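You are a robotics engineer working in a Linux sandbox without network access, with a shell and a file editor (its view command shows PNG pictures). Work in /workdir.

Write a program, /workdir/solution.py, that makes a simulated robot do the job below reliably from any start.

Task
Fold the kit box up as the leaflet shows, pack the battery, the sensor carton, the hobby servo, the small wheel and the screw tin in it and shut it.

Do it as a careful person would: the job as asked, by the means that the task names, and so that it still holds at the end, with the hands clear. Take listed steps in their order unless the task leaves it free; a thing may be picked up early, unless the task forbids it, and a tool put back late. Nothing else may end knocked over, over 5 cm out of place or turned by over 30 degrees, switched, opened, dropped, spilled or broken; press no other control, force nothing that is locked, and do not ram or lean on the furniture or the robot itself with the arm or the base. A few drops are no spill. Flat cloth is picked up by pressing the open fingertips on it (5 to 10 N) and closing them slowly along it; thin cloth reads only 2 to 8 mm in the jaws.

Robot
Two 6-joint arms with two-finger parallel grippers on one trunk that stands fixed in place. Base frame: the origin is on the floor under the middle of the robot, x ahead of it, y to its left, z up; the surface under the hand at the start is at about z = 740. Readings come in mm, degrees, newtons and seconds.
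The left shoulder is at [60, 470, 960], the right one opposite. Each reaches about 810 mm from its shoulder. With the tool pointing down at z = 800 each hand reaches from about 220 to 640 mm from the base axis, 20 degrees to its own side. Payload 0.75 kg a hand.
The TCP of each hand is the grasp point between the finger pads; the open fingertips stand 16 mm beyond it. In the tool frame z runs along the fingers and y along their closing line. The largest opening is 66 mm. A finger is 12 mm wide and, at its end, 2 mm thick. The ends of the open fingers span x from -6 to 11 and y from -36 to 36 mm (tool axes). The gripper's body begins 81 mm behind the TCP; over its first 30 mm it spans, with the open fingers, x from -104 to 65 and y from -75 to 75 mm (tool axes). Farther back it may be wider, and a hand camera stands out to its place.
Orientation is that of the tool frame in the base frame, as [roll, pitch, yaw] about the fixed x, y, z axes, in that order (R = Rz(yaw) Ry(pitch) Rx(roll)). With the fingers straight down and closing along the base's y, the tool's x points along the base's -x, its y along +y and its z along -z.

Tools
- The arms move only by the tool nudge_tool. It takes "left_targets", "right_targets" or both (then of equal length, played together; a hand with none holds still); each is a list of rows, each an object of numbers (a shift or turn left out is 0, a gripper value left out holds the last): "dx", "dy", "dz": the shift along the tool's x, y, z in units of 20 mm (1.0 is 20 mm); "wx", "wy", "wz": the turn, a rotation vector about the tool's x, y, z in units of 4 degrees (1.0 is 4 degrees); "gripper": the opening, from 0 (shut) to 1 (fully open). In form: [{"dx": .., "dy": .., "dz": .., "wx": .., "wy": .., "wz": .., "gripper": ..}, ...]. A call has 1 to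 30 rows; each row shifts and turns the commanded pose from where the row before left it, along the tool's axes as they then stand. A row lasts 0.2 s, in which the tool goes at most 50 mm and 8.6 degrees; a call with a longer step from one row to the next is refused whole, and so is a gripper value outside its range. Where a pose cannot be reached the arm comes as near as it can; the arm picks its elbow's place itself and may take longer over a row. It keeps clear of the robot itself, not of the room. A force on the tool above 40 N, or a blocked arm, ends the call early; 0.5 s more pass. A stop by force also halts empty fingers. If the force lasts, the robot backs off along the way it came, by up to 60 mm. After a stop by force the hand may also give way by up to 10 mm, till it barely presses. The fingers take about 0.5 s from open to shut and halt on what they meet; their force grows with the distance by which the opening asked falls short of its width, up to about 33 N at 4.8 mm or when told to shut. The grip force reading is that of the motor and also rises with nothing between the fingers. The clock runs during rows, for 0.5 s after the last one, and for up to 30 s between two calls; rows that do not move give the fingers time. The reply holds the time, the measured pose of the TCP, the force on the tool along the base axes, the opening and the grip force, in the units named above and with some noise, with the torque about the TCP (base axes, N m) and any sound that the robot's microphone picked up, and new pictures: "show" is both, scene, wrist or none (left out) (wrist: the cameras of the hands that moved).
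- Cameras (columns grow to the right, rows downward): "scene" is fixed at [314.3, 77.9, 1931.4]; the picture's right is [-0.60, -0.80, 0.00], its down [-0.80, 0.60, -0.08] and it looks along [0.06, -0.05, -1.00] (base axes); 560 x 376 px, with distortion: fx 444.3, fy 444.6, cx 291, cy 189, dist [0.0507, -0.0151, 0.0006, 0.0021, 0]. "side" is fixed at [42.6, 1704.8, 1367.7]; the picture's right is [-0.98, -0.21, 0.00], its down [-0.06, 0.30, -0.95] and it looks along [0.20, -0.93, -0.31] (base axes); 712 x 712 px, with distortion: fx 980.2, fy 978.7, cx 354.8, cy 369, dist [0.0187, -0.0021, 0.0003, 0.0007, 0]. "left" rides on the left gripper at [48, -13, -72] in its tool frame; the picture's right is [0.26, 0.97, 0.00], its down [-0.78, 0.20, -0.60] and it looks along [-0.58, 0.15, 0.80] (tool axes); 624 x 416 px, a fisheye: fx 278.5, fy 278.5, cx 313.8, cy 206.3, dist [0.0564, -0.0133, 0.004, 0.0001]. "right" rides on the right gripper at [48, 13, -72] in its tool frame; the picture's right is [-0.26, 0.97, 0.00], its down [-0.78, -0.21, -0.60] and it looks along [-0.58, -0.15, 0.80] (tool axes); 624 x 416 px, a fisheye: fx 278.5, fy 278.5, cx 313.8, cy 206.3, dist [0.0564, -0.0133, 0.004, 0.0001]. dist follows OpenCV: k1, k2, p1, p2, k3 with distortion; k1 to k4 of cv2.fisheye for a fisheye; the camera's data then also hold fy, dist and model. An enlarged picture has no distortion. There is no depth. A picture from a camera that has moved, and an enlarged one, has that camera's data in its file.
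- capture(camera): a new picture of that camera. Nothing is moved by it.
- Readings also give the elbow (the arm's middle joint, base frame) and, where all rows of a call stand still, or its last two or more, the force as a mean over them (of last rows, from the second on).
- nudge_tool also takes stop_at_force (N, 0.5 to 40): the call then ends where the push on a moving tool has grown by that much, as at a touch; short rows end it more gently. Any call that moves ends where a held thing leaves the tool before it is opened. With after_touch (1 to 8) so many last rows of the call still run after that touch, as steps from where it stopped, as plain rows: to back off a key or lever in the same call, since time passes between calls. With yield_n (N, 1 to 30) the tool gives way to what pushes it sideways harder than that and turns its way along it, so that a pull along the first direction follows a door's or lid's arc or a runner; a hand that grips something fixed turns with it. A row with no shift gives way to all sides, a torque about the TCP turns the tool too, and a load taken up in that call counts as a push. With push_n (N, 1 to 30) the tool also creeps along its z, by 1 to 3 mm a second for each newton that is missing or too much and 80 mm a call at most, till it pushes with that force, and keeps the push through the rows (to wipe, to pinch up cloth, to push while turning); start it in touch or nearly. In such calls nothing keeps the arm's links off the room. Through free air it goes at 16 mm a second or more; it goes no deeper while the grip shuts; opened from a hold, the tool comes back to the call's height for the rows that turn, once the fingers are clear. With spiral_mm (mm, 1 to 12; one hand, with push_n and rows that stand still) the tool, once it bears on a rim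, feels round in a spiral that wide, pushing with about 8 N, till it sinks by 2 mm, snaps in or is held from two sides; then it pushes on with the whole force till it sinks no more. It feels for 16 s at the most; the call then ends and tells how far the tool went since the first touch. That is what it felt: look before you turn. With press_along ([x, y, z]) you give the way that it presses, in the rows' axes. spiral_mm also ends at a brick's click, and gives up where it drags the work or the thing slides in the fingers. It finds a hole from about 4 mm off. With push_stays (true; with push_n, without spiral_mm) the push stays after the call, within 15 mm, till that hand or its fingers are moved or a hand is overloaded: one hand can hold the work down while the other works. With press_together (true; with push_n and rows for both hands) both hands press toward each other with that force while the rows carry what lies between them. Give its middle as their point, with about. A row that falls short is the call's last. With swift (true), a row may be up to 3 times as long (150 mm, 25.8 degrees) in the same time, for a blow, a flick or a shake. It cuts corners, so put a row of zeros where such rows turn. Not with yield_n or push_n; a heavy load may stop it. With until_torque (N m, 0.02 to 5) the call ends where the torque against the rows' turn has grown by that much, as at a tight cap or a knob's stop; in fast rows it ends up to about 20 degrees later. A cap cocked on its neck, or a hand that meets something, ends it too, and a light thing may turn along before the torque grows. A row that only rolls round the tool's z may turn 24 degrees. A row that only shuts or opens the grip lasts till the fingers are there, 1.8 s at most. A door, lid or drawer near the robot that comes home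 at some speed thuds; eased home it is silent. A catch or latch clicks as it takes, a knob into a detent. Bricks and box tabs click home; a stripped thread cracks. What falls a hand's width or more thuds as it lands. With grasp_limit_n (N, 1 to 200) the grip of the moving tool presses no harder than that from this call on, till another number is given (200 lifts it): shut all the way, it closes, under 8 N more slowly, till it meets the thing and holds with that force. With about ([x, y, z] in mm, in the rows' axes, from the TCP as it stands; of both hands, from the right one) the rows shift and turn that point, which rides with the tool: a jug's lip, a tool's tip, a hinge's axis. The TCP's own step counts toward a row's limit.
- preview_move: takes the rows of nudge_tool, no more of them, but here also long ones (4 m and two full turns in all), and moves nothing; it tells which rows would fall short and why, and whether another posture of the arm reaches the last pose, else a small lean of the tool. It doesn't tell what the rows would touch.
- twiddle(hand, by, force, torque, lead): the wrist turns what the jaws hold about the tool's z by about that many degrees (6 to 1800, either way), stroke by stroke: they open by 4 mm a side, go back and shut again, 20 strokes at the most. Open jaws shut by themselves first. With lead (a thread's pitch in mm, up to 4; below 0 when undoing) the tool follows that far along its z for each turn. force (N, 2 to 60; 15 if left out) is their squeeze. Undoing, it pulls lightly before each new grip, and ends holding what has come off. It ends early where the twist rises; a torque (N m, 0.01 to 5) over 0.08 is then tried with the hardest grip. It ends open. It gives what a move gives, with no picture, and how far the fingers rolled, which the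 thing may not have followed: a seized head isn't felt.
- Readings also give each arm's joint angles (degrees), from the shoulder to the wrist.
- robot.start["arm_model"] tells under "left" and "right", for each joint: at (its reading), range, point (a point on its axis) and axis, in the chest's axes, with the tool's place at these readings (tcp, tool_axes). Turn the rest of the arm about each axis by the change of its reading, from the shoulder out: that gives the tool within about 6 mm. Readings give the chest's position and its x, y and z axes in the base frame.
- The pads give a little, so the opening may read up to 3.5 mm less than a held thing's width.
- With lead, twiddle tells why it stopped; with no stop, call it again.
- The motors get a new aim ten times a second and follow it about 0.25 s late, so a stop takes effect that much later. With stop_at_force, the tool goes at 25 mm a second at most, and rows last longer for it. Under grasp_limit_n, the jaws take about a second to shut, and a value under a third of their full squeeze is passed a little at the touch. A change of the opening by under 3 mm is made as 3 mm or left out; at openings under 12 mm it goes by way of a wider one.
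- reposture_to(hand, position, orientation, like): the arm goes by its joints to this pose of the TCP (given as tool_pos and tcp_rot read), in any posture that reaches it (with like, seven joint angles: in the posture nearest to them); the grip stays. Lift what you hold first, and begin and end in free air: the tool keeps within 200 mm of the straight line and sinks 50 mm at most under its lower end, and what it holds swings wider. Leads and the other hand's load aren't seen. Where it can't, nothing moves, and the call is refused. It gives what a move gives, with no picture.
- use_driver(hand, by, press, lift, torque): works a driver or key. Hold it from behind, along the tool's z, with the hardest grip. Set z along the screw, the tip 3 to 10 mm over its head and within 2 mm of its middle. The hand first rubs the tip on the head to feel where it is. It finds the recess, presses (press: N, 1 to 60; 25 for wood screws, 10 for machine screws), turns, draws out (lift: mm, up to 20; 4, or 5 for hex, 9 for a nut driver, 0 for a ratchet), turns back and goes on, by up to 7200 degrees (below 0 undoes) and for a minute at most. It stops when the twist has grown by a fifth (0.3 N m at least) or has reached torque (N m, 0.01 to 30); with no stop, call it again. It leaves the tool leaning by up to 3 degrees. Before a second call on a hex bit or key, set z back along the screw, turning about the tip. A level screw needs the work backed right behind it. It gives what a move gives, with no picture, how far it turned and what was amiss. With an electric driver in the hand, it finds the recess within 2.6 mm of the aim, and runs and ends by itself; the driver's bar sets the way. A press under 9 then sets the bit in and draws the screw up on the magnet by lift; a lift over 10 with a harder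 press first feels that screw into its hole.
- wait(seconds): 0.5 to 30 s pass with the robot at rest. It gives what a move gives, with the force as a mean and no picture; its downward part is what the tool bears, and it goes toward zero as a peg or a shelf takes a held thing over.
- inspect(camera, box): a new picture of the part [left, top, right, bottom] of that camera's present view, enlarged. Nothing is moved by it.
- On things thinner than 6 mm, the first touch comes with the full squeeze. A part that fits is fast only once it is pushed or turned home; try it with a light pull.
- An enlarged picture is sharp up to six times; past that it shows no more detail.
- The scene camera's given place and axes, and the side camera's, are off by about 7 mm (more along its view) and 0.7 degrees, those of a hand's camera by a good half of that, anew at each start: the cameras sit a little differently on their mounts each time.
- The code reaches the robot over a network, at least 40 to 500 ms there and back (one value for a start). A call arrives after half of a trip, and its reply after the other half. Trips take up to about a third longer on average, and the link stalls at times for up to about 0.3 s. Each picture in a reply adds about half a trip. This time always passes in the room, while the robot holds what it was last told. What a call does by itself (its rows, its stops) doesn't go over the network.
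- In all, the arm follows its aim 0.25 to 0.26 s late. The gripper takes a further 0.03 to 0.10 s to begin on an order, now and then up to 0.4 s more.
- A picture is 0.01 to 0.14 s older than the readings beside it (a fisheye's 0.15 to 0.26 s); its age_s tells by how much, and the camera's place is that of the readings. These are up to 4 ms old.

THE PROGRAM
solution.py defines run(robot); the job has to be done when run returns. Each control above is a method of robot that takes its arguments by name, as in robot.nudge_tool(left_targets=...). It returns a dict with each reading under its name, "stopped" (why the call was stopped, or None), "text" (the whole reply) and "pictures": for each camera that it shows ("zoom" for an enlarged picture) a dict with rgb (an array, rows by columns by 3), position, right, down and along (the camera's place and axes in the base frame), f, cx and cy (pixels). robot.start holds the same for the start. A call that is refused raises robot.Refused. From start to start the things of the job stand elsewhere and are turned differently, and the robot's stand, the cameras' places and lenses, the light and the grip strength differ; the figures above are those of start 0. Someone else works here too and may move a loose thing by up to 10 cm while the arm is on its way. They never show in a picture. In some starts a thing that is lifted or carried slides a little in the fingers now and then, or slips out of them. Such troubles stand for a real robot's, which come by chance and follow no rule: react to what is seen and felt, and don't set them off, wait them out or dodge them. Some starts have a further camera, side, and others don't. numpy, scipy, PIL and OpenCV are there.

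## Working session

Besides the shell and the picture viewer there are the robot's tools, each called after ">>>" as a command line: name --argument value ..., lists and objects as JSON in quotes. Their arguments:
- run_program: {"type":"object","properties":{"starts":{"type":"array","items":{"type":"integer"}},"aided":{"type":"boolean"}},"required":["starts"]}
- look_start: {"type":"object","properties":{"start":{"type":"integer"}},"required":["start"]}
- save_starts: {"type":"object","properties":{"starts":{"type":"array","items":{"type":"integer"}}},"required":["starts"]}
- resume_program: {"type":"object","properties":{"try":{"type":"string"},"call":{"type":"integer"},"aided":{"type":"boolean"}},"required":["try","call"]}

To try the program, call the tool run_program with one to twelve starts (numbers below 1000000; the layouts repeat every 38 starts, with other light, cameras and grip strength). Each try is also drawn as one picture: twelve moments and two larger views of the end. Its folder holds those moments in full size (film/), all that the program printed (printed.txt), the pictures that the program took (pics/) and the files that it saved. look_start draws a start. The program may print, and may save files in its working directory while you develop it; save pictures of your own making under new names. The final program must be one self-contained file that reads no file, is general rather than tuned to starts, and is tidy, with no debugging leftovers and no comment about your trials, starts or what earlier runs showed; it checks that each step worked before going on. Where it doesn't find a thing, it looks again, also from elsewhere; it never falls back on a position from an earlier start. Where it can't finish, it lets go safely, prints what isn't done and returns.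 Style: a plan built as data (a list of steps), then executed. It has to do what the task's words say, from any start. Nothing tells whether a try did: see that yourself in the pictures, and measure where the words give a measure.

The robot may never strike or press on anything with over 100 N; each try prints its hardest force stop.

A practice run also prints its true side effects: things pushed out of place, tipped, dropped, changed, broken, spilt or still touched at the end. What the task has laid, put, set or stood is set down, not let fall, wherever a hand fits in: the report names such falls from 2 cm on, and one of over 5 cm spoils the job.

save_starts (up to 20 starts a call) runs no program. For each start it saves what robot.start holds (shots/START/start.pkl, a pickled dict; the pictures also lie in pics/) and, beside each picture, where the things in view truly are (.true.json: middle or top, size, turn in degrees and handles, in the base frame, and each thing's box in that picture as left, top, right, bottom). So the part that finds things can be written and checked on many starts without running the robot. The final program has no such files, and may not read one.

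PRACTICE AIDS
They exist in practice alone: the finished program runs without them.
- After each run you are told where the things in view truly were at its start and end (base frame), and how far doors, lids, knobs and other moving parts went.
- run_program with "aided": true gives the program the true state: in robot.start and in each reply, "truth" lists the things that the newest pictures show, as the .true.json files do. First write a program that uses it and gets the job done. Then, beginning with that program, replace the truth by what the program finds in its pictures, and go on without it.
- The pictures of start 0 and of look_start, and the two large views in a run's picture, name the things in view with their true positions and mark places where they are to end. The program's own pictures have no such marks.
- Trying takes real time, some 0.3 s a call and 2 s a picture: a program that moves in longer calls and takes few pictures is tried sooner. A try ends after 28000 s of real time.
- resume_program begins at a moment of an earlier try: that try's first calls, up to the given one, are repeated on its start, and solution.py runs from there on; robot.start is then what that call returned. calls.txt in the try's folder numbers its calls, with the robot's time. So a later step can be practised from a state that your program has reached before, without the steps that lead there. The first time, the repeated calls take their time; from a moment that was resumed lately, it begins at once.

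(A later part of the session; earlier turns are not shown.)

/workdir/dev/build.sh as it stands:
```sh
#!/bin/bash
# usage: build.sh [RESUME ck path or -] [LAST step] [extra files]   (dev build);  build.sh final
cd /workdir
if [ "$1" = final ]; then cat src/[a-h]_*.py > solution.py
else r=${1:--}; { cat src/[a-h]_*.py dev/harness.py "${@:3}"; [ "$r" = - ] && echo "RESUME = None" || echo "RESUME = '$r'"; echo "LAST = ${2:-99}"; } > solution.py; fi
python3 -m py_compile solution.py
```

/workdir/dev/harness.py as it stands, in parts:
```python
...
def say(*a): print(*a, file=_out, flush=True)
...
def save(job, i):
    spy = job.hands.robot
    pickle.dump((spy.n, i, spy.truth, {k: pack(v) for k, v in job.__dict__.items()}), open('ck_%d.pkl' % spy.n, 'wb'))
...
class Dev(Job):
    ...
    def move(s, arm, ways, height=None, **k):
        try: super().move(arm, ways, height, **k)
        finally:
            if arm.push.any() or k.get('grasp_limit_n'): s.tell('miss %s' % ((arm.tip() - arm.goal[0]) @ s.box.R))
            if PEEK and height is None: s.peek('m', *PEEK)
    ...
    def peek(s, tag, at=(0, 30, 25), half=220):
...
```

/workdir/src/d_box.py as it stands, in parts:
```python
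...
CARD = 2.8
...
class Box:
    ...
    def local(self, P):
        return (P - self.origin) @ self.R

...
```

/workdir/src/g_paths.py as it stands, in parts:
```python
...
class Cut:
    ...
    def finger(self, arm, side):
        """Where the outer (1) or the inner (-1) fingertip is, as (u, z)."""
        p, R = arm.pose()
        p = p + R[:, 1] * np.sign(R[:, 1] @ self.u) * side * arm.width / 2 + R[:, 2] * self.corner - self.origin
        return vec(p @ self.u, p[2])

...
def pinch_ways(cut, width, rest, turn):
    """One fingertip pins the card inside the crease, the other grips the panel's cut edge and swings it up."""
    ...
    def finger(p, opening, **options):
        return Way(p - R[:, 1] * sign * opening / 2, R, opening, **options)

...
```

>>> run_program --starts '[1,5,16]' --aided true

```text
start 1: the program ran to its end; ended at 620 s after 179 calls; force stops 0; side effects: none; picture: runs/056_start1/film.png
truly, at the start (base frame, mm): kit box middle [373.0, 34.0, 741.0], turned 168.0 degrees; battery middle [309.0, 475.0, 749.0], turned -81.0 degrees; kit box inside top [372.0, 32.0, 743.0], turned 168.0 degrees; sensor carton middle [578.0, 318.0, 750.0], turned 172.0 degrees; hobby servo middle [338.0, 389.0, 750.0], turned -110.0 degrees; small wheel middle [364.0, -425.0, 750.0], turned -38.0 degrees; screw tin middle [546.0, -292.0, 750.0], turned 117.0 degrees; kit box right front ear middle [283.0, 178.0, 741.0], turned to -0.0 degrees (shut 90.0, open 0.0); kit box right back ear middle [232.0, -62.0, 741.0], turned to 0.0 degrees (shut 90.0, open 0.0); kit box back wall middle [347.0, -87.0, 741.0], turned to -0.0 degrees (shut 90.0, open 0.0); kit box front wall middle [398.0, 154.0, 741.0], turned to -0.0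 degrees (shut 90.0, open 0.0); kit box wall top middle [404.0, 184.0, 741.0], turned to -0.0 degrees (shut 90.0, open 0.0); kit box inner wall middle [411.0, 212.0, 741.0], turned to -0.0 degrees (shut 90.0, open 0.0); kit box right side middle [257.0, 58.0, 741.0], turned to 0.0 degrees (shut 90.0, open 0.0); kit box right lid wing middle [216.0, -183.0, 741.0], turned to 0.0 degrees (shut 90.0, open 0.0); kit box lid middle [323.0, -202.0, 741.0], turned to 0.0 degrees (shut 90.0, open 0.0)
truly, at the end (base frame, mm): kit box middle [349.0, 76.0, 741.0], turned -164.0 degrees; battery middle [309.0, 475.0, 749.0], turned -81.0 degrees; kit box inside top [350.0, 74.0, 743.0], turned -164.0 degrees; sensor carton middle [578.0, 318.0, 750.0], turned 172.0 degrees; hobby servo middle [338.0, 389.0, 750.0], turned -110.0 degrees; small wheel middle [364.0, -425.0, 750.0], turned -38.0 degrees; screw tin middle [546.0, -292.0, 750.0], turned 117.0 degrees; kit box right side middle [263.0, 50.0, 768.0], turned to 92.9 degrees (shut 90.0, open 0.0); kit box right back ear middle [278.0, -66.0, 769.0], turned to -39.4 degrees (shut 90.0, open 0.0); kit box left side middle [463.0, 109.0, 742.0], turned to 1.1 degrees (shut 90.0, open 0.0); kit box back wall middle [384.0, -43.0, 742.0], turned to 0.3 degrees (shut 90.0, open 0.0); kit box left front ear middle [428.0, 227.0, 742.0], turned to 0.2 degrees (shut 90.0, open 0.0); kit box front wall middle [315.0, 194.0, 742.0], turned to 0.6 degrees (shut 90.0, open 0.0); kit box wall top middle [306.0, 223.0, 742.0], turned to -0.2 degrees (shut 90.0, open 0.0); kit box left back ear middle [497.0, -9.0, 742.0], turned to 0.8 degrees (shut 90.0, open 0.0); kit box right front ear middle [212.0, 156.0, 769.0], turned to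 -39.3 degrees (shut 90.0, open 0.0)
truly, parts that move: kit box right front ear turns from 90 (shut) to 0 (open) degrees: -0 at the start, -72.8 to -0 on the way, -39.3 at the end; kit box right back ear turns from 90 (shut) to 0 (open) degrees: 0 at the start, -72.7 to 0.2 on the way, -39.4 at the end; kit box back wall turns from 90 (shut) to 0 (open) degrees: -0 at the start, -0 to 0.4 on the way, 0.3 at the end; kit box front wall turns from 90 (shut) to 0 (open) degrees: -0 at the start, -0 to 1 on the way, 0.6 at the end; kit box wall top turns from 90 (shut) to 0 (open) degrees: -0 at the start, -0.2 to -0 on the way, -0.2 at the end; kit box inner wall turns from 90 (shut) to 0 (open) degrees: -0 at the start, -0.1 to -0 on the way, -0.1 at the end; kit box right side turns from 90 (shut) to 0 (open) degrees: 0 at the start, 0 to 159.2 on the way, 92.9 at the end; kit box right lid wing turns from 90 (shut) to 0 (open) degrees: 0 at the start, 0 to 0.4 on the way, 0.3 at the end
Trouble trying to slide the blank between the hands: the box does not follow the hands
Trouble trying to fold up the far side: the crease does not keep its fold
Trouble trying to fold up the far side: the crease does not keep its fold
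Trouble trying to fold up the far side: the crease does not keep its fold
Trouble trying to fold up the far side: the crease does not keep its fold

start 5: the program ran to its end; ended at 328 s after 85 calls; force stops 0; side effects: none; picture: runs/056_start5/film.png
truly, at the start (base frame, mm): kit box middle [346.0, 77.0, 741.0], turned 158.0 degrees; battery middle [372.0, 367.0, 749.0], turned -161.0 degrees; kit box inside top [345.0, 75.0, 743.0], turned 158.0 degrees; sensor carton middle [466.0, 323.0, 750.0], turned -7.0 degrees; hobby servo middle [284.0, 376.0, 750.0], turned 99.0 degrees; small wheel middle [291.0, -413.0, 750.0], turned -26.0 degrees; screw tin middle [449.0, -484.0, 750.0], turned 152.0 degrees; kit box wall top middle [402.0, 219.0, 741.0], turned to -0.0 degrees (shut 90.0, open 0.0); kit box inner wall middle [413.0, 247.0, 741.0], turned to -0.0 degrees (shut 90.0, open 0.0); kit box front wall middle [391.0, 192.0, 741.0], turned to -0.0 degrees (shut 90.0, open 0.0); kit box right front ear middle [281.0, 234.0, 741.0], turned to -0.0 degrees (shut 90.0, open 0.0); kit box back wall middle [301.0, -38.0, 741.0], turned to -0.0 degrees (shut 90.0, open 0.0); kit box left front ear middle [501.0, 148.0, 741.0], turned to -0.0 degrees (shut 90.0, open 0.0); kit box left back ear middle [411.0, -80.0, 741.0], turned to 0.0 degrees (shut 90.0, open 0.0); kit box lid middle [257.0, -148.0, 741.0], turned to 0.0 degrees (shut 90.0, open 0.0); kit box left lid wing middle [357.0, -190.0, 741.0], turned to 0.0 degrees (shut 90.0, open 0.0)
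truly, at the end (base frame, mm): kit box middle [374.0, 56.0, 741.0], turned -179.0 degrees; battery middle [372.0, 367.0, 749.0], turned -161.0 degrees; kit box inside top [374.0, 54.0, 743.0], turned -179.0 degrees; sensor carton middle [466.0, 323.0, 750.0], turned -7.0 degrees; hobby servo middle [284.0, 376.0, 750.0], turned 99.0 degrees; small wheel middle [291.0, -413.0, 750.0], turned -26.0 degrees; screw tin middle [449.0, -484.0, 750.0], turned 152.0 degrees; kit box inner wall middle [371.0, 207.0, 807.0], turned to 15.1 degrees (shut 90.0, open 0.0); kit box wall top middle [371.0, 192.0, 782.0], turned to 1.4 degrees (shut 90.0, open 0.0); kit box front wall middle [372.0, 171.0, 760.0], turned to 45.1 degrees (shut 90.0, open 0.0); kit box left front ear middle [436.0, 151.0, 770.0], turned to 88.7 degrees (shut 90.0, open 0.0); kit box back wall middle [377.0, -68.0, 742.0], turned to 0.0 degrees (shut 90.0, open 0.0); kit box right front ear middle [311.0, 147.0, 767.0], turned to 90.1 degrees (shut 90.0, open 0.0); kit box right back ear middle [267.0, -62.0, 769.0], turned to -40.7 degrees (shut 90.0, open 0.0); kit box left back ear middle [489.0, -57.0, 767.0], turned to -42.1 degrees (shut 90.0, open 0.0); kit box right side middle [284.0, 54.0, 768.0], turned to 91.9 degrees (shut 90.0, open 0.0)
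truly, parts that move: kit box wall top turns from 90 (shut) to 0 (open) degrees: -0 at the start, -0 to 10.7 on the way, 1.4 at the end; kit box inner wall turns from 90 (shut) to 0 (open) degrees: -0 at the start, -0 to 30.1 on the way, 15.1 at the end; kit box front wall turns from 90 (shut) to 0 (open) degrees: -0 at the start, -0.1 to 45.3 on the way, 45.1 at the end; kit box right front ear turns from 90 (shut) to 0 (open) degrees: -0 at the start, -73.6 to 154.1 on the way, 90.1 at the end; kit box back wall turns from 90 (shut) to 0 (open) degrees: -0 at the start, -0 to 0.4 on the way, 0 at the end; kit box left front ear turns from 90 (shut) to 0 (open) degrees: -0 at the start, -75.9 to 151.3 on the way, 88.7 at the end; kit box left back ear turns from 90 (shut) to 0 (open) degrees: 0 at the start, -75.9 to 0.3 on the way, -42.1 at the end; kit box lid turns from 90 (shut) to 0 (open) degrees: 0 at the start, -0.4 to 0 on the way, -0.2 at the end

start 16: the program ran to its end; ended at 302 s after 90 calls; force stops 0; side effects: none; picture: runs/056_start16/film.png
truly, at the start (base frame, mm): kit box middle [474.0, -54.0, 741.0], turned 4.0 degrees; battery middle [458.0, 367.0, 749.0], turned 6.0 degrees; kit box inside top [474.0, -53.0, 743.0], turned 4.0 degrees; sensor carton middle [593.0, 356.0, 750.0], turned -173.0 degrees; hobby servo middle [351.0, 405.0, 750.0], turned -38.0 degrees; small wheel middle [423.0, -364.0, 750.0], turned -20.0 degrees; screw tin middle [615.0, -302.0, 750.0], turned -137.0 degrees; kit box left lid wing middle [348.0, 182.0, 741.0], turned to 0.0 degrees (shut 90.0, open 0.0); kit box lid middle [456.0, 186.0, 741.0], turned to 0.0 degrees (shut 90.0, open 0.0); kit box lid flap middle [447.0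, 299.0, 741.0], turned to 0.0 degrees (shut 90.0, open 0.0); kit box left side middle [356.0, -63.0, 741.0], turned to 0.0 degrees (shut 90.0, open 0.0); kit box left back ear middle [347.0, 59.0, 741.0], turned to 0.0 degrees (shut 90.0, open 0.0); kit box left front ear middle [366.0, -186.0, 741.0], turned to -0.0 degrees (shut 90.0, open 0.0); kit box back wall middle [465.0, 69.0, 741.0], turned to -0.0 degrees (shut 90.0, open 0.0); kit box right lid wing middle [563.0, 198.0, 741.0], turned to 0.0 degrees (shut 90.0, open 0.0); kit box front wall middle [484.0, -177.0, 741.0], turned to -0.0 degrees (shut 90.0, open 0.0)
truly, at the end (base frame, mm): kit box middle [415.0, -53.0, 741.0], turned -2.0 degrees; battery middle [460.0, 443.0, 749.0], turned 6.0 degrees; kit box inside top [415.0, -51.0, 743.0], turned -2.0 degrees; sensor carton middle [593.0, 356.0, 750.0], turned -173.0 degrees; hobby servo middle [351.0, 405.0, 750.0], turned -38.0 degrees; small wheel middle [423.0, -364.0, 750.0], turned -20.0 degrees; screw tin middle [615.0, -302.0, 750.0], turned -137.0 degrees; kit box inner wall middle [409.0, -203.0, 808.0], turned to 14.7 degrees (shut 90.0, open 0.0); kit box wall top middle [409.0, -189.0, 782.0], turned to 3.1 degrees (shut 90.0, open 0.0); kit box front wall middle [410.0, -168.0, 761.0], turned to 45.5 degrees (shut 90.0, open 0.0); kit box right front ear middle [475.0, -151.0, 769.0], turned to 86.2 degrees (shut 90.0, open 0.0); kit box left front ear middle [350.0, -143.0, 767.0], turned to 90.7 degrees (shut 90.0, open 0.0); kit box back wall middle [420.0, 70.0, 742.0], turned to 0.1 degrees (shut 90.0, open 0.0); kit box left back ear middle [310.0, 67.0, 769.0], turned to -39.6 degrees (shut 90.0, open 0.0); kit box right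 back ear middle [532.0, 57.0, 767.0], turned to -42.4 degrees (shut 90.0, open 0.0); kit box left side middle [324.0, -49.0, 768.0], turned to 91.9 degrees (shut 90.0, open 0.0)
truly, parts that move: kit box left lid wing turns from 90 (shut) to 0 (open) degrees: 0 at the start, 0 to 0.1 on the way, 0.1 at the end; kit box lid turns from 90 (shut) to 0 (open) degrees: 0 at the start, -0.3 to 0 on the way, -0.3 at the end; kit box lid flap turns from 90 (shut) to 0 (open) degrees: 0 at the start, 0 to 0.2 on the way, 0.2 at the end; kit box left side turns from 90 (shut) to 0 (open) degrees: 0 at the start, 0 to 159.1 on the way, 91.9 at the end; kit box left back ear turns from 90 (shut) to 0 (open) degrees: 0 at the start, -72.5 to 0.1 on the way, -39.6 at the end; kit box left front ear turns from 90 (shut) to 0 (open) degrees: -0 at the start, -72.6 to 155.8 on the way, 90.7 at the end; kit box back wall turns from 90 (shut) to 0 (open) degrees: -0 at the start, -0 to 0.3 on the way, 0.1 at the end; kit box right lid wing turns from 90 (shut) to 0 (open) degrees: 0 at the start, 0 to 0.1 on the way, 0.1 at the end
```

```bash
cd /workdir; cut -c1-170 runs/056_start1/out.txt | sed -n 7,85p
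```

```text
12 == 1 make room around the blank t=34
12 == 2 slide the blank between the hands t=34
13  look r [367.6  35.8 167.5] err [-5.4  1.8 -0.5] share 0.95/1   | 
14    miss [ 2.7 -2.7 -0.7] l [  3 -33   4] F[ 3 -3 16] w0 | r [ -1 250 152] F[2 2 0] w66
15    miss [ 2.3  2.7 -0.5] l [  3 -33   4] F[ 2 -3 17] w0 | r [  2 229   3] F[ 0  3 18] w0
17  look r [376.9  49.4 173.9] err [-5.1  0.4 -0.1] share 0.94/1   | 
18    miss [ 4.7  0.9 -0.5] l [  6 -36   4] F[-4  1  4] w0 | r [  5 228   3] F[ 2  0 15] w0
20  look r [376.4  50.6 175.5] err [-4.6  0.6 -0.5] share 0.94/1   | 
21    miss [ 3.5  1.4 -0.4] l [ 14 -34   4] F[-3  1  3] w0 | r [  3 228   3] F[ 0  2 19] w0
23  look r [376.2  50.9 176.5] err [-4.8  0.9 -0.5] share 0.93/1   | 
24    miss [ 4.   1.6 -0.5] l [ 19 -32   4] F[-1  0  4] w0 | r [  4 228   3] F[ 1  1 16] w0
25 TROUBLE the box does not follow the hands ['slide']
25    at l [ 19 -31   4] F[-3  1  6] w0 | r [  7 226   3] F[ 7  3 17] w0
26   peek trouble 
32  look r [376.5  51.3 177.5] err [-4.5  0.3 -0.5] share 0.93/1   | 
32 == 3 fold up the near side t=93
34  look l [376.7  50.  177.5] err [-4.3 -1.  -0.5] share 0.91/2 s70 Rs=1(0) | 
36    miss [ 2.2  2.8 -1.3] l [ 98 -70 107] F[ 1 -2  0] w66 | r [-30  50   3] F[ 3  5 26] w0
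37    miss [ 0.6 -2.9 -1.7] l [117 -53   1] F[ 1 -4 26] w66 | r [-30  50   3] F[ 2  3 24] w0
39    miss [ 0.  -0.3  0. ] l [116 -50  46] F[-2  2 -2] w66 | r [-30  50   3] F[ 3  6 28] w0
40  look l [376.5  50.3 177.5] err [-4.5 -0.7 -0.5] share 0.89/2 s70 Rs=7(6) | Rs=6
41    miss [ 0.9 -1.2  0.3] l [117 -51   3] F[ 0 -2 26] w66 | r [-30  50   3] F[ 2  3 23] w0
43    miss [ 1.4  0.6 -0.6] l [118 -50  45] F[-2  3 -1] w66 | r [-30  50   3] F[ 2  5 27] w0
44  look l [376.7  49.9 177.4] err [-4.3 -1.1 -0.6] share 0.88/2 s68 Rs=16(16) | Rs=16
45    miss [ 0.7 -1.8 -0.2] l [117 -52   2] F[ 1 -4 30] w66 | r [-30  50   3] F[ 1  2 23] w0
47    miss [0.5 1.5 0.8] l [117 -49  47] F[-1  2 -1] w66 | r [-30  50   3] F[ 2  5 27] w0
48  look l [377.   50.4 177.5] err [-4.  -0.6 -0.5] share 0.88/2 s66 Rs=22(22) | Rs=22
50    miss [ 4.8 -0.9 -1.1] l [ 31 -51  23] F[ 7 -4 20] w66 | r [-30  50   3] F[-2  2 25] w0
51    miss [ 4.  -0.9 -1.1] l [ 28 -51  19] F[ 9 -5 22] w66 | r [-30  50   3] F[-3  0 25] w0
54  look l [376.2  49.7 177.3] err [-4.8 -1.3 -0.7] share 0.90/2 s25 Rs=95(94) Rfe=-45(-40) Rbe=-40(-40) | Rs=94 Rfe=-40 Rbe=-40
54 == 4 fold up the far side t=169
55  look l [378.9  52.9 177.4] err [-2.1  1.9 -0.6] share 0.85/2 s57 Ls=1(0) | Rs=94 Rbe=-40
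56    miss [ 3.2  2.7 -1.2] l [-99 -69 106] F[ 2 -2  1] w66 | r [35 50  3] F[ 2  5 27] w0
57    miss [ 1.  -1.8  0.7] l [-115  -52    4] F[ 1 -1 22] w66 | r [35 50  3] F[ 3  4 23] w0
58    miss [-1.4 -0.4  1.7] l [-117  -51   48] F[ 4 -2  1] w66 | r [36 49  3] F[ 3  5 27] w0
59  look l [376.   56.1 178.5] err [-4.   3.1 -0.5] share 0.90/2 s69 Ls=1(0) | Rs=94 Rbe=-40
60    miss [ 0.5 -1.1 -0.1] l [-116  -51    3] F[ 0 -1 29] w66 | r [34 51  3] F[ 0  1 22] w0
61    miss [-1.4 -0.5  1.3] l [-117  -51   48] F[ 3 -2  1] w66 | r [35 51  3] F[ 3  4 26] w0
62  look l [375.1  57.6 179.4] err [-2.9  3.6 -0.6] share 0.89/2 s71 Ls=1(0) | Rs=94 Rbe=-40
63    miss [-0.3 -0.7  0.1] l [-116  -51    3] F[ 0  0 24] w66 | r [34 51  3] F[ 0  1 24] w0
64    miss [-1.  -0.9  0.4] l [-117  -51   47] F[ 4 -2  0] w66 | r [35 51  3] F[ 3  3 26] w0
65  look l [372.8  58.3 180.2] err [-4.2  2.3 -0.8] share 0.89/2 s71 Ls=1(0) | front=1 Rs=94 Rbe=-40
66    miss [ 0.4 -1.  -0. ] l [-116  -51    3] F[ 0 -2 25] w65 | r [33 51  3] F[ 0  0 22] w0
67    miss [-1.7 -0.8  1.9] l [-118  -51   48] F[ 3 -2  1] w66 | r [34 50  3] F[ 2  1 26] w0
68  look l [371.5  60.  181.1] err [-3.5  3.  -0.9] share 0.90/2 s69 Ls=1(0) | front=1 Rs=94 Rbe=-40
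69    miss [ 0. -1.  0.] l [-116  -51    3] F[ 2 -2 29] w66 | r [33 51  3] F[ 1 -2 21] w0
70    miss [0.1 0.9 1.8] l [-116  -49   48] F[ 4 -1  1] w66 | r [34 51  3] F[ 3  2 25] w0
71  look l [370.2  61.  181.8] err [-3.8  3.  -1.2] share 0.89/2 s71 Ls=2(0) | front=1 Rs=94 Rbe=-40
72    miss [ 0.9 -0.3 -0.5] l [-115  -51    2] F[ 0  0 26] w66 | r [33 51  3] F[ 1 -2 22] w0
73    miss [-1.1  1.7  1.5] l [-117  -49   48] F[ 3 -1  0] w66 | r [35 51  3] F[ 3  1 24] w0
74  look l [368.4  62.8 182.8] err [-3.6  3.8 -1.2] share 0.90/2 s69 Ls=1(0) | front=1 Rs=94 Rbe=-40
75    miss [ 0.  -1.1  0.1] l [-116  -51    3] F[ 0 -1 30] w66 | r [33 52  3] F[ 1 -2 20] w0
76    miss [-1.1  0.4  1.5] l [-117  -50   48] F[ 3 -3  1] w66 | r [34 52  3] F[ 3  1 26] w0
77  look l [367.1  63.2 183.4] err [-3.9  4.2 -0.6] share 0.90/2 s71 Ls=2(1) | front=1 Rs=93 Rbe=-40 Ls=1
78    miss [-0.5 -1.  -0.2] l [-117  -51    3] F[ 1 -2 29] w65 | r [33 52  3] F[-1 -3 21] w0
80    miss [-0.4  1.4  2.4] l [-117  -49   49] F[ 3 -2  1] w66 | r [34 51  3] F[ 1  0 25] w0
80 TROUBLE the crease does not keep its fold ['fold_side', 'fold_panel']
80    at l [-117  -49   49] F[ 3 -2  1] w66 | r [34 51  3] F[ 1  0 25] w0
81   peek trouble front=1 Rs=93 Rbe=-40
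87  look l [366.3  62.8 184.3] err [-3.7  2.8 -0.7] share 0.92/2 s71 Ls=1(0) | front=1 Rs=93 Rfe=-40
88    miss [ 1.6  4.7 -1.3] l [-101  -69  107] F[ 2 -2  0] w66 | r [34 52  3] F[ 5  8 30] w0
89    miss [ 1. -1. -0.] l [-115  -51    3] F[-1  0 31] w66 | r [33 52  3] F[ 3  5 26] w0
90    miss [-0.9  0.9  0.3] l [-117  -49   47] F[ 3 -3  1] w66 | r [34 51  3] F[ 5  7 29] w0
91  look l [364.2  65.7 185. ] err [-3.8  3.7 -1. ] share 0.89/2 s69 Ls=2(0) | front=1 Rs=93 Rbe=-40
92    miss [ 0.4 -0.4 -0.2] l [-116  -51    3] F[ 0 -1 31] w66 | r [32 53  3] F[ 3  3 26] w0
93    miss [-0.9 -0.5 -0.9] l [-117  -51   45] F[ 2 -2  1] w66 | r [33 53  3] F[ 4  4 29] w0
94  look l [364.   66.1 185.5] err [-4.   3.1 -0.5] share 0.89/2 s71 Ls=2(1) | front=1 Rs=93 Rbe=-40 Ls=1
95    miss [1.  0.4 0.2] l [-115  -50    3] F[ 0  0 30] w66 | r [32 53  3] F[ 3  2 27] w0
96    miss [-0.8 -0.9  1.1] l [-117  -51   47] F[ 3 -2  0] w66 | r [33 52  3] F[ 4  5 29] w0
97  look l [363.6  67.1 185.9] err [-3.4  3.1 -1.1] share 0.89/2 s71 Ls=2(0) | front=1 Rs=93 Rbe=-40
98    miss [ 1.  -0.8  0.1] l [-115  -51    3] F[ 1 -1 27] w66 | r [33 53  3] F[ 1  2 24] w0
99    miss [-0.4  1.8  0.6] l [-117  -49   47] F[ 1 -2  0] w66 | r [33 52  3] F[ 4  3 28] w0
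100  look l [362.1  67.9 186.7] err [-3.9  2.9 -0.3] share 0.89/2 s70 Ls=1(0) | front=1 Rs=93 Rbe=-40
101    miss [ 0.9 -0.2 -0.5] l [-115  -51    2] F[ 0 -1 23] w66 | r [33 53  3] F[ 2  2 25] w0
102    miss [-0.2  0.1 -0.3] l [-116  -50   46] F[ 2 -2  0] w66 | r [33 52  3] F[ 4  3 28] w0
103  look l [361.3  68.2 187.1] err [-3.7  3.2 -0.9] share 0.89/2 s72 Ls=3(1) | front=1 Rs=93 Rbe=-40 Ls=1
104    miss [ 0.3 -0.9  0.1] l [-116  -51    3] F[ 0  0 27] w66 | r [32 52  3] F[ 2  0 26] w0
105    miss [-0.8  1.6  0.7] l [-117  -49   47] F[ 3 -2  0] w66 | r [33 52  3] F[ 3  3 27] w0
106  look l [360.4  68.9 187.7] err [-3.6  2.9 -0.3] share 0.89/2 s71 Ls=3(0) | front=1 Rs=93 Rbe=-40
```

```bash
cd /workdir && cut -c1-150 runs/056_start5/out.txt | sed -n 7,100p; echo;  cut -c1-150 runs/056_start16/out.txt | sed -n 7,60p
```

```text
12 == 1 make room around the blank t=40
12 == 2 slide the blank between the hands t=40
13  look r [343.1  78.6 158.9] err [-2.9  1.6  0.9] share 0.90/1   | 
14    miss [ 3.1 -0.  -0.7] l [  3 -30   4] F[ 4 -3 18] w0 | r [ -1 248 152] F[0 2 1] w66
15    miss [0.3 2.6 0.4] l [  3 -31   4] F[ 3 -2 18] w0 | r [  0 229   4] F[ 0  4 22] w0
17  look r [377.2  57.7 171.7] err [-2.8  1.7 -0.3] share 0.91/1   | 
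18    miss [3.9 1.6 0.1] l [  4 -29   4] F[ 2 -5 14] w0 | r [  4 228   3] F[ 4  2 16] w0
20  look r [378.4  53.5 176.4] err [-2.6  1.5  0.4] share 0.93/1   | 
21    miss [3.2 2.3 0.2] l [ 17 -20   4] F[-3  1  3] w0 | r [  3 229   3] F[ 1  1 17] w0
23  look r [375.8  52.2 178.2] err [-4.2  1.2  0.2] share 0.91/1   | 
23 == 3 fold up the near side t=82
25  look l [377.1  52.7 177.9] err [-2.9  1.7 -0.1] share 0.90/2 s72 Rs=1(0) | 
27    miss [2.3 2.1 0.4] l [103 -68 106] F[ 0  2 -1] w66 | r [-30  50   5] F[ 4  6 29] w0
28    miss [ 2.8 -1.3 -1.3] l [119 -52   1] F[ 2 -3 30] w66 | r [-30  49   5] F[ 3  4 24] w0
30    miss [ 1.6  1.3 -1. ] l [118 -49  45] F[-1  3  0] w66 | r [-30  49   5] F[ 3  5 29] w0
31  look l [377.7  52.8 177.8] err [-2.3  1.8 -0.2] share 0.88/2 s72 Rs=13(12) | Rs=12
32    miss [ 0.8 -1.3  0.1] l [117 -51   3] F[ 1 -2 27] w66 | r [-29  49   5] F[ 2  4 25] w0
33    miss [ 0.6  0.9 -0.1] l [117 -49  46] F[-2  2 -2] w66 | r [-29  49   5] F[ 3  6 28] w0
34  look l [377.8  53.  177.8] err [-2.2  1.  -0.2] share 0.90/2 s70 Rs=21(21) | Rs=21
36    miss [ 1.7 -1.7  1.2] l [ 28 -52  25] F[ 6 -4 20] w66 | r [-29  49   5] F[-3 -2 23] w0
37    miss [ 0.1 -1.9 -1.3] l [ 25 -52  19] F[ 5 -2 17] w66 | r [-29  49   5] F[-3 -1 24] w0
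40  look l [377.   52.  177.5] err [-3.   0.  -0.5] share 0.92/2 s43 Rs=96(95) Rfe=-42(-41) Rbe=-41(-41) | Rs=95 Rfe=-41 Rbe=-41
40 == 4 fold up the far side t=152
41  look l [379.5  52.7 177.8] err [-0.5  0.7 -0.2] share 0.85/2 s58 Ls=0(0) | Rs=95 Rbe=-41
42    miss [3.9 0.7 0.6] l [-100  -69  106] F[ 3 -2 -1] w66 | r [36 48  5] F[ 2  4 30] w0
43    miss [ 0.9 -0.3 -0.3] l [-115  -51    3] F[-3  1 26] w66 | r [36 48  5] F[ 2  2 25] w0
44    miss [ 0.6  0.5 -0.1] l [-116  -50   46] F[ 4 -2  1] w66 | r [36 48  5] F[ 2  2 28] w0
45  look l [379.9  53.7 178. ] err [-0.1  1.7  0. ] share 0.91/2 s74 Ls=5(3) | Rs=94 Rbe=-41 Ls=3
46    miss [ 1.  -0.8  0. ] l [-115  -51    3] F[ 0 -1 24] w66 | r [36 49  5] F[ 2  0 24] w0
47    miss [ 1.  -1.8 -0.3] l [-115  -52   46] F[ 5 -2  0] w66 | r [37 48  5] F[ 2  1 27] w0
48  look l [377.5  54.6 178.8] err [-1.5  1.6 -0.2] share 0.89/2 s72 Ls=14(14) | Rs=94 Rbe=-41 Ls=14
49    miss [ 3.7 -2.1  0.1] l [-112  -52    3] F[ 4 -4 26] w65 | r [35 48  5] F[-1 -1 22] w0
50    miss [-0.1 -0.7  0.7] l [-116  -51   47] F[ 4 -3  2] w66 | r [36 47  5] F[ 2  1 27] w0
51  look l [375.1  56.3 180. ] err [-0.9  2.3 -0. ] share 0.89/2 s70 Ls=20(21) | Rs=94 Rbe=-41 Ls=21
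53    miss [-2.1  0.6  1.9] l [-29 -50  26] F[-8  3 16] w66 | r [35 48  5] F[ 2 -3 25] w0
54    miss [-2.2  0.9  3.9] l [-26 -49  24] F[-5 -1 19] w66 | r [35 47  5] F[ 1 -1 24] w0
55    miss [ 0.2  0.6 -0.5] l [-23 -50  18] F[-6  2 16] w66 | r [35 47  5] F[ 2  0 25] w0
58  look l [373.3  57.1 181.2] err [-0.7  1.1  0.2] share 0.86/2 s67 Ls=96(95) Lfe=-43(-42) Lbe=-42(-42) | Rs=94 Rbe=-41 Ls=95 Lfe=-42 Lbe=-42
58 == 5 fold in the far front ear t=224
59  look l [372.2  58.1 181.1] err [-1.8  2.1  0.1] share 0.92/2 s20 Lfe=-42(-42) Ls=96(95) | Rs=94 Rbe=-41 Ls=95 Lfe=-42 Lbe=-42
60    miss [0.5 2.9 0.7] l [  -1 -149  130] F[-3  1 -1] w66 | r [ 1 58  5] F[ 2  5 31] w0
61    miss [-2.3 -0.8  2.5] l [-38 -68  18] F[ 3 -3  1] w32 | r [ 1 58  5] F[-3 -2 24] w0
64  look l [371.6  58.  181.1] err [-2.4  2.   0.1] share 0.84/2 s32 Lfe=90(89) Ls=87(87) | Rs=94 Rbe=-41 Ls=87 Lfe=89 Lbe=-42
64 == 6 fold in the near front ear t=248
65  look l [372.4  57.5 181.1] err [-1.6  1.5  0.1] share 0.82/2 s28 Rfe=-41(?) Rs=95(94) | Rs=94 Rbe=-41 Ls=87 Lfe=89 Lbe=-42
66    miss [4.9 1.6 2.5] l [ 40 -66  18] F[ 1 -4  1] w31 | r [ 1 58  5] F[ 1  0 27] w0
69  look l [372.3  57.3 181. ] err [-1.7  1.3  0. ] share 0.83/2 s30 Rfe=93(90) Rs=84(83) | Rs=83 Rfe=90 Rbe=-41 Ls=87 Lfe=89 Lbe=-42
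69 == 7 set the sides upright t=268
70  look l [372.4  57.6 181.1] err [-1.6  1.6  0.1] share 0.88/1  Rs=84(83) Ls=87(87) Rfe=93(90) Lfe=90(89) | Rs=83 Rfe=90 Rbe=-41 Ls=87 Lfe=89 Lbe=-4
72  look l [372.4  57.3 181.1] err [-1.6  1.3  0.1] share 0.80/1  Rs=93(92) Ls=87(87) Rfe=92(90) Lfe=90(89) | Rs=92 Rfe=90 Rbe=-41 Ls=87 Lfe=89 Lbe=-4
72 == 8 fold up the front wall t=279
73  look l [373.7  58.  181.2] err [-0.3  3.   0.2] share 0.89/2 s41 inner=1(-0) front=-1(-0) | Rs=92 Rbe=-41 Ls=87 Lfe=89 Lbe=-42
74    miss [2.6 4.2 0.5] l [   2 -166  114] F[ 2 -2 -1] w66 | r [ 3 74  5] F[ 5  6 27] w0
75    miss [ 4.8 -3.1 -0.2] l [   5 -183    1] F[ 1 -1 22] w66 | r [ 2 73  5] F[ 4  5 26] w0
77    miss [ 0.2 -0.5  2.5] l [   0 -181   47] F[-3  1 -1] w65 | r [ 2 73  5] F[ 4  6 29] w0
78  look l [374.6  58.3 181.3] err [0.6 2.3 0.3] share 0.88/2 s40 inner=13(13) front=1(-0) | top=1 inner=13 Rs=92 Rbe=-41 Ls=87 Lfe=89 Lbe=-42
82  look l [373.4  58.9 181.1] err [-0.6  2.9  0.1] share 0.86/2 s43 front=46(45) inner=12(15) | front=45 top=1 inner=15 Rs=92 Rbe=-41 Ls=87 Lfe=89 Lb
83   peek trouble front=45 top=1 inner=15 Rs=92 Rbe=-41 Ls=87 Lfe=89 Lbe=-42
85 DONE t=328

12 == 1 make room around the blank t=34
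13  item battery [459. 364.   5.] 0.87 true [458.0, 367.0, 749.0] 6.0
14  item battery [457. 365.   5.] 0.87 true [458.0, 367.0, 749.0] 6.0
17    miss [0.1 1.1 0.1] l [ 16 422   5] F[-2  1  1] w36 | r [-195 -312  248] F[1 0 0] w66
19    miss [-2.   0.9  0.6] l [ 23 497   4] F[-3  1 10] w36 | r [-195 -312  248] F[0 0 0] w66
20 == 2 slide the blank between the hands t=56
21  look l [469.9 -56.9   3.7] err [-4.1 -2.9 -0.3] share 0.96/1   | 
22    miss [-2.1 -1.6 -0.9] l [ -1 250 151] F[-1  1  0] w66 | r [ -2 -32   4] F[-3 -4 18] w0
23    miss [-2.9  1.8 -0.7] l [ -3 228   3] F[-3  3 17] w0 | r [ -2 -32   3] F[-2 -2 16] w0
25  look l [427.9 -50.    2.2] err [-4.1 -1.  -0.8] share 0.92/1   | 
26    miss [-2.3  1.7 -0.6] l [ -2 228   3] F[-2  2 18] w0 | r [-18 -33   4] F[3 0 2] w0
28  look l [416.2 -50.3   1.3] err [-3.8 -2.3 -0.7] share 0.91/1   | 
28 == 3 fold up the near side t=82
30  look r [416.2 -49.5   1.4] err [-3.8 -1.5 -0.6] share 0.92/2 s34 Ls=2(0) | 
32    miss [-2.1  3.7 -1.4] l [30 51  3] F[-4  4 25] w0 | r [-101  -70  106] F[ 2  1 -1] w66
33    miss [-2.5 -1.  -1.3] l [30 51  3] F[-3  5 25] w0 | r [-119  -51    1] F[-3 -1 28] w66
35    miss [-1.4  1.8 -1.1] l [30 51  3] F[-3  5 28] w0 | r [-118  -48   45] F[ 2  3 -2] w66
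36  look r [416.7 -49.8   1.4] err [-3.3 -0.8 -0.6] share 0.89/2 s34 Ls=14(13) | Ls=13
37    miss [-1.7 -1.1  0.2] l [30 51  3] F[-2  4 25] w0 | r [-118  -51    3] F[-1  0 25] w66
38    miss [-1.3  1.2 -0.2] l [30 51  3] F[-3  5 28] w0 | r [-117  -49   46] F[ 3  2 -2] w66
39  look r [417.1 -49.8   1.4] err [-3.9 -0.8 -0.6] share 0.88/2 s28 Ls=19(20) | Ls=20
41    miss [-4.3 -1.5 -0.8] l [30 51  3] F[ 2 -1 24] w0 | r [-31 -52  23] F[-8 -4 19] w66
42    miss [-3.  -1.8 -1.8] l [30 51  3] F[ 4 -1 26] w0 | r [-28 -52  19] F[-9 -6 21] w66
45  look r [415.7 -49.9   1.4] err [-5.3 -0.9 -0.6] share 0.90/2 s10 Ls=98(94) Lfe=-51(-40) Lbe=-42(-40) | Ls=94 Lfe=-40 Lbe=-40
45 == 4 fold up the far side t=146
46  look r [418.2 -50.9   1.4] err [-2.8 -1.9 -0.6] share 0.82/2 s64 Rs=1(0) | Ls=94 Lbe=-40
47    miss [-2.5  3.7 -1.5] l [-35  51   3] F[-3  6 24] w0 | r [ 98 -71 108] F[-2 -2  0] w66
48    miss [-1.9 -1.6 -1. ] l [-34  51   3] F[-4  5 24] w0 | r [114 -52   2] F[ 0 -1 28] w66
49    miss [ 0.5 -0.4  0.7] l [-34  51   3] F[-3  4 28] w0 | r [117 -51  47] F[-4 -2  1] w66
50  look r [417.2 -53.9   1.2] err [-3.8 -4.9  0.2] share 0.88/2 s72 Rs=4(2) | Rs=2 Ls=94 Lbe=-40
51    miss [-1.1 -0.7  0. ] l [-33  54   3] F[-1  2 23] w0 | r [115 -51   3] F[-2 -1 24] w66
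52    miss [ 0.3 -0.4  0.5] l [-35  52   3] F[-3  4 26] w0 | r [116 -51  47] F[-5 -2  0] w66
53  look r [414.8 -57.1  -0.3] err [-3.2 -5.1 -0.3] share 0.86/2 s70 Rs=15(13) | Rs=13 Ls=94 Lbe=-40
54    miss [-1.1 -1.  -0.1] l [-33  54   3] F[-1  1 22] w0 | r [115 -51   3] F[ 3  0 24] w66
55    miss [ 0.9 -0.7  0.7] l [-34  53   3] F[-4  2 25] w0 | r [117 -51  47] F[-4 -2  2] w66
56  look r [412.1 -59.   -1.8] err [-2.9 -5.   0.2] share 0.86/2 s70 Rs=21(20) | Rs=20 Ls=94 Lbe=-40
58    miss [3.6 0.9 4.1] l [-34  54   3] F[-2  0 22] w0 | r [ 30 -49  29] F[ 7  2 14] w66
59    miss [2.4 0.8 3.4] l [-33  54   3] F[-2  0 27] w0 | r [ 26 -50  23] F[ 5  0 20] w66
60    miss [0.8 0.8 0.2] l [-33  54   3] F[-2  0 26] w0 | r [ 24 -50  19] F[ 5  1 15] w66
63  look r [411.4 -56.   -2.4] err [-3.6 -1.  -0.4] share 0.85/2 s66 Rs=96(95) Rfe=-41(-42) Rbe=-42(-42) | Rs=95 Rfe=-42 Rbe=-42 Ls=94 Lbe=-40
63 == 5 fold in the far front ear t=210
64  look r [408.8 -56.7  -2.4] err [-6.2 -1.7 -0.4] share 0.87/2 s28 Rfe=-42(?) Rs=95(95) | Rs=95 Rbe=-42 Ls=94 Lfe=-40 Lbe=-40
65    miss [-0.9  4.8 -1.7] l [-1 60  3] F[-3  4 23] w0 | r [   2 -149  129] F[ 2  2 -1] w66
66    miss [ 3.8 -2.5  1.7] l [-1 60  3] F[ 3 -2 21] w0 | r [ 39 -70  17] F[-3 -3  0] w31
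69  look r [408.9 -55.9  -2.6] err [-5.1 -0.9 -0.6] share 0.80/2 s24 Rfe=86(86) Rs=87(87) | Rs=87 Rfe=86 Rbe=-42 Ls=94 Lbe=-40
69 == 6 fold in the near front ear t=232
70  look r [409.6 -55.6  -2.6] err [-4.4 -0.6 -0.6] share 0.80/2 s13 Lfe=-40(?) Ls=94(94) | Rs=87 Rfe=86 Rbe=-42 Ls=94 Lbe=-40
71    miss [-4.8  1.8  0.6] l [-1 61  3] F[ 0  1 26] w0 | r [-40 -65  16] F[-1 -2  1] w31
74  look r [409.7 -54.1  -2.4] err [-5.3 -1.1 -0.4] share 0.76/2 s26 Lfe=94(91) Ls=85(83) | Rs=87 Rfe=86 Rbe=-42 Ls=83 Lfe=91 Lbe=-40
74 == 7 set the sides upright t=250
75  look r [412.1 -54.7  -2.7] err [-2.9 -1.7 -0.7] share 0.79/1  Rs=88(87) Ls=84(83) Rfe=87(86) Lfe=93(91) | Rs=87 Rfe=86 Rbe=-42 Ls=83 Lfe=91 Lbe=-4
77  look r [411.7 -54.   -2.7] err [-3.3 -1.  -0.7] share 0.75/1  Rs=87(87) Ls=93(92) Rfe=87(86) Lfe=92(91) | Rs=87 Rfe=86 Rbe=-42 Ls=92 Lfe=91 Lbe=-4
77 == 8 fold up the front wall t=259
78  look r [413.2 -55.2  -2.6] err [-1.8 -2.2 -0.6] share 0.71/2 s31 inner=2(-0) front=1(-0) | Rs=87 Rfe=86 Rbe=-42 Ls=92 Lbe=-40
```

```bash
cd /workdir; ls runs/056_start*/ck*; ls shots/1/pics shots/5/pics shots/16/pics | grep side; python3 - <<'E'
import json,numpy as np
for r in ('056_start1',):
  for l in open('/workdir/runs/%s/log.jsonl'%r):
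    d=json.loads(l)
    if d['n'] in (15,16,18,19,21,22,37,41,45,57,60,63):
        print(d['n'],d['clock'],[d.get(k) for k in ('left_tool_pos','left_tcp_rot','left_force','left_ft_torque','right_tool_pos','right_force')])
E
cat > dev/x1.py <<'E'
def zoom(job, arm, tag):
    spy = job.hands.robot
    im = spy.inspect(camera=arm.name, box=[130, 60, 520, 320])['pictures']['zoom']['rgb']
    Image.fromarray((255 * (im / 255.) ** .7).astype('u1')).save('z%03d_%s.jpg' % (spy.n, tag), quality=90)
def pinch(s, arm, cut, width, rest, turn):
    land, swing = pinch_ways(cut, width, rest, turn)
    def rep(t):
        say('   ', t, 'in', cut.finger(arm, -1), 'out', cut.finger(arm, 1), 'w', arm.width, s.hands.reply[arm.name + '_gripper_force'], 'T', s.hands.reply[arm.name + '_ft_torque']); zoom(s, arm, t); s.peek(t, s.box.local(cut.origin + cut.u * 25), 60)
    s.move(arm, land, 60, step=15); rep('land')
    arm.nudge = arm.nudge + Z * (CARD - cut.finger(arm, -1)[1])
    s.move(arm, swing[:1], step=15, grasp_limit_n=14); rep('shut')
    s.move(arm, swing[1:2], step=15); rep('t3')
    s.move(arm, swing[2:3], step=15); rep('t32')
    s.move(arm, swing[3:], step=15)
    raise KeyError
Dev.pinch = pinch
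E
dev/build.sh 056_start1/ck_54.pkl 5 dev/x1.py
```

```text
runs/056_start1/ck_0.pkl
runs/056_start1/ck_12.pkl
runs/056_start1/ck_32.pkl
runs/056_start1/ck_54.pkl
runs/056_start16/ck_0.pkl
runs/056_start16/ck_12.pkl
runs/056_start16/ck_20.pkl
runs/056_start16/ck_28.pkl
runs/056_start16/ck_45.pkl
runs/056_start16/ck_63.pkl
runs/056_start16/ck_69.pkl
runs/056_start16/ck_74.pkl
runs/056_start16/ck_77.pkl
runs/056_start16/ck_87.pkl
runs/056_start5/ck_0.pkl
runs/056_start5/ck_12.pkl
runs/056_start5/ck_23.pkl
runs/056_start5/ck_40.pkl
runs/056_start5/ck_58.pkl
runs/056_start5/ck_64.pkl
runs/056_start5/ck_69.pkl
runs/056_start5/ck_72.pkl
runs/056_start5/ck_82.pkl
000_side.json
000_side.png
000_side.true.json
000_side.json
000_side.png
000_side.true.json
000_side.json
000_side.png
000_side.true.json
15 49.7 [[379.0, 81.2, 758.7], [-179.9, -20.8, -102.1], [-1.7, 3.2, 16.6], [0.07, 0.04, -0.08], [319.9, -177.0, 759.9], [-1.0, -2.5, 17.7]]
16 52.7 [[380.1, 99.6, 758.8], [-179.4, -20.5, -89.1], [4.6, -1.6, 5.3], [-0.05, 0.04, 0.03], [370.9, -164.9, 758.8], [-7.2, -3.7, 16.0]]
18 58.2 [[379.3, 99.8, 759.2], [-179.4, -20.5, -89.2], [3.7, -1.3, 4.1], [-0.04, -0.05, -0.01], [352.7, -166.2, 759.4], [-1.5, 0.3, 14.9]]
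19 60.4 [[369.4, 99.5, 758.9], [-179.6, -20.4, -83.3], [3.1, -1.2, 6.7], [0.0, 0.04, -0.02], [369.7, -164.1, 758.9], [-6.6, -2.9, 17.8]]
21 65.8 [[369.0, 99.5, 759.1], [-179.5, -20.3, -83.3], [2.4, -1.6, 3.2], [0.0, 0.03, -0.01], [360.0, -166.4, 759.4], [0.1, -1.8, 18.8]]
22 67.8 [[362.4, 97.4, 758.8], [-179.8, -20.3, -78.9], [1.9, -1.6, 6.1], [-0.01, -0.03, -0.03], [369.2, -166.1, 759.0], [-7.1, -4.4, 17.6]]
37 113.5 [[265.4, 112.4, 758.0], [178.0, 12.4, 87.0], [-1.0, 3.8, 26.3], [0.16, -0.94, 0.17], [405.5, -0.5, 756.9], [-1.9, -3.0, 23.8]]
41 126.2 [[264.7, 111.0, 758.2], [177.7, 12.4, 86.8], [-0.4, 2.0, 26.0], [0.09, -0.91, 0.08], [405.7, -0.3, 756.9], [-2.1, -2.7, 23.1]]
45 139.2 [[265.2, 111.4, 758.1], [177.9, 12.6, 86.9], [-1.2, 3.8, 29.7], [0.21, -0.94, 0.23], [405.8, -0.1, 756.9], [-1.6, -2.2, 22.8]]
57 178.5 [[501.2, 104.4, 759.7], [-178.0, 16.3, 87.8], [-1.1, 0.9, 22.0], [0.05, -0.19, 0.02], [341.6, 5.6, 757.8], [-2.7, -3.9, 23.5]]
60 190.1 [[497.7, 109.4, 759.7], [-178.0, 16.3, 88.9], [-0.3, 1.0, 28.9], [0.24, -0.02, -0.01], [340.9, 6.8, 757.7], [0.1, -0.9, 22.2]]
63 201.7 [[496.8, 112.3, 759.9], [-178.1, 16.3, 89.7], [0.2, -0.3, 24.0], [0.09, 0.16, -0.06], [340.4, 7.7, 757.8], [-0.1, -1.2, 23.6]]
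```

>>> resume_program --try "056_start1" --call 54 --aided true

```text
start 1: the program ran to its end; ended at 188 s after 15 calls; force stops 0; side effects: kit box is still touched; picture: runs/057_start1/film.png
truly, at the start (base frame, mm): kit box middle [373.0, 34.0, 741.0], turned 168.0 degrees; battery middle [309.0, 475.0, 749.0], turned -81.0 degrees; kit box inside top [372.0, 32.0, 743.0], turned 168.0 degrees; sensor carton middle [578.0, 318.0, 750.0], turned 172.0 degrees; hobby servo middle [338.0, 389.0, 750.0], turned -110.0 degrees; small wheel middle [364.0, -425.0, 750.0], turned -38.0 degrees; screw tin middle [546.0, -292.0, 750.0], turned 117.0 degrees; kit box right front ear middle [283.0, 178.0, 741.0], turned to -0.0 degrees (shut 90.0, open 0.0); kit box right back ear middle [232.0, -62.0, 741.0], turned to 0.0 degrees (shut 90.0, open 0.0); kit box back wall middle [347.0, -87.0, 741.0], turned to -0.0 degrees (shut 90.0, open 0.0); kit box front wall middle [398.0, 154.0, 741.0], turned to -0.0 degrees (shut 90.0, open 0.0); kit box wall top middle [404.0, 184.0, 741.0], turned to -0.0 degrees (shut 90.0, open 0.0); kit box inner wall middle [411.0, 212.0, 741.0], turned to -0.0 degrees (shut 90.0, open 0.0); kit box right side middle [257.0, 58.0, 741.0], turned to 0.0 degrees (shut 90.0, open 0.0); kit box right lid wing middle [216.0, -183.0, 741.0], turned to 0.0 degrees (shut 90.0, open 0.0); kit box lid middle [323.0, -202.0, 741.0], turned to 0.0 degrees (shut 90.0, open 0.0)
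truly, at the end (base frame, mm): kit box middle [380.0, 52.0, 741.0], turned 179.0 degrees; battery middle [309.0, 475.0, 749.0], turned -81.0 degrees; kit box inside top [380.0, 51.0, 743.0], turned 179.0 degrees; sensor carton middle [578.0, 318.0, 750.0], turned 172.0 degrees; hobby servo middle [338.0, 389.0, 750.0], turned -110.0 degrees; small wheel middle [364.0, -425.0, 750.0], turned -38.0 degrees; screw tin middle [546.0, -292.0, 750.0], turned 117.0 degrees; kit box back wall middle [378.0, -71.0, 742.0], turned to 0.3 degrees (shut 90.0, open 0.0); kit box left side middle [498.0, 50.0, 742.0], turned to 0.1 degrees (shut 90.0, open 0.0); kit box right side middle [290.0, 54.0, 768.0], turned to 93.8 degrees (shut 90.0, open 0.0); kit box left front ear middle [500.0, 173.0, 742.0], turned to 0.0 degrees (shut 90.0, open 0.0); kit box right back ear middle [269.0, -62.0, 769.0], turned to -39.8 degrees (shut 90.0, open 0.0); leaflet middle [640.0, 39.0, 873.0], turned -89.0 degrees; kit box front wall middle [382.0, 176.0, 742.0], turned to 0.2 degrees (shut 90.0, open 0.0); kit box left back ear middle [496.0, -72.0, 742.0], turned to 0.2 degrees (shut 90.0, open 0.0); kit box wall top middle [382.0, 206.0, 742.0], turned to -0.0 degrees (shut 90.0, open 0.0)
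truly, parts that move: kit box right front ear turns from 90 (shut) to 0 (open) degrees: -0 at the start, -72.8 to -0 on the way, -39.8 at the end; kit box right back ear turns from 90 (shut) to 0 (open) degrees: 0 at the start, -72.7 to 0.2 on the way, -39.8 at the end; kit box back wall turns from 90 (shut) to 0 (open) degrees: -0 at the start, -0 to 0.3 on the way, 0.3 at the end; kit box front wall turns from 90 (shut) to 0 (open) degrees: -0 at the start, -0 to 0.2 on the way, 0.2 at the end; kit box wall top turns from 90 (shut) to 0 (open) degrees: -0 at the start, -0 to -0 on the way, -0 at the end; kit box inner wall turns from 90 (shut) to 0 (open) degrees: -0 at the start, -0 to -0 on the way, -0 at the end; kit box right side turns from 90 (shut) to 0 (open) degrees: 0 at the start, 0 to 159.2 on the way, 93.8 at the end; kit box right lid wing turns from 90 (shut) to 0 (open) degrees: 0 at the start, 0 to 0.4 on the way, 0.4 at the end
```

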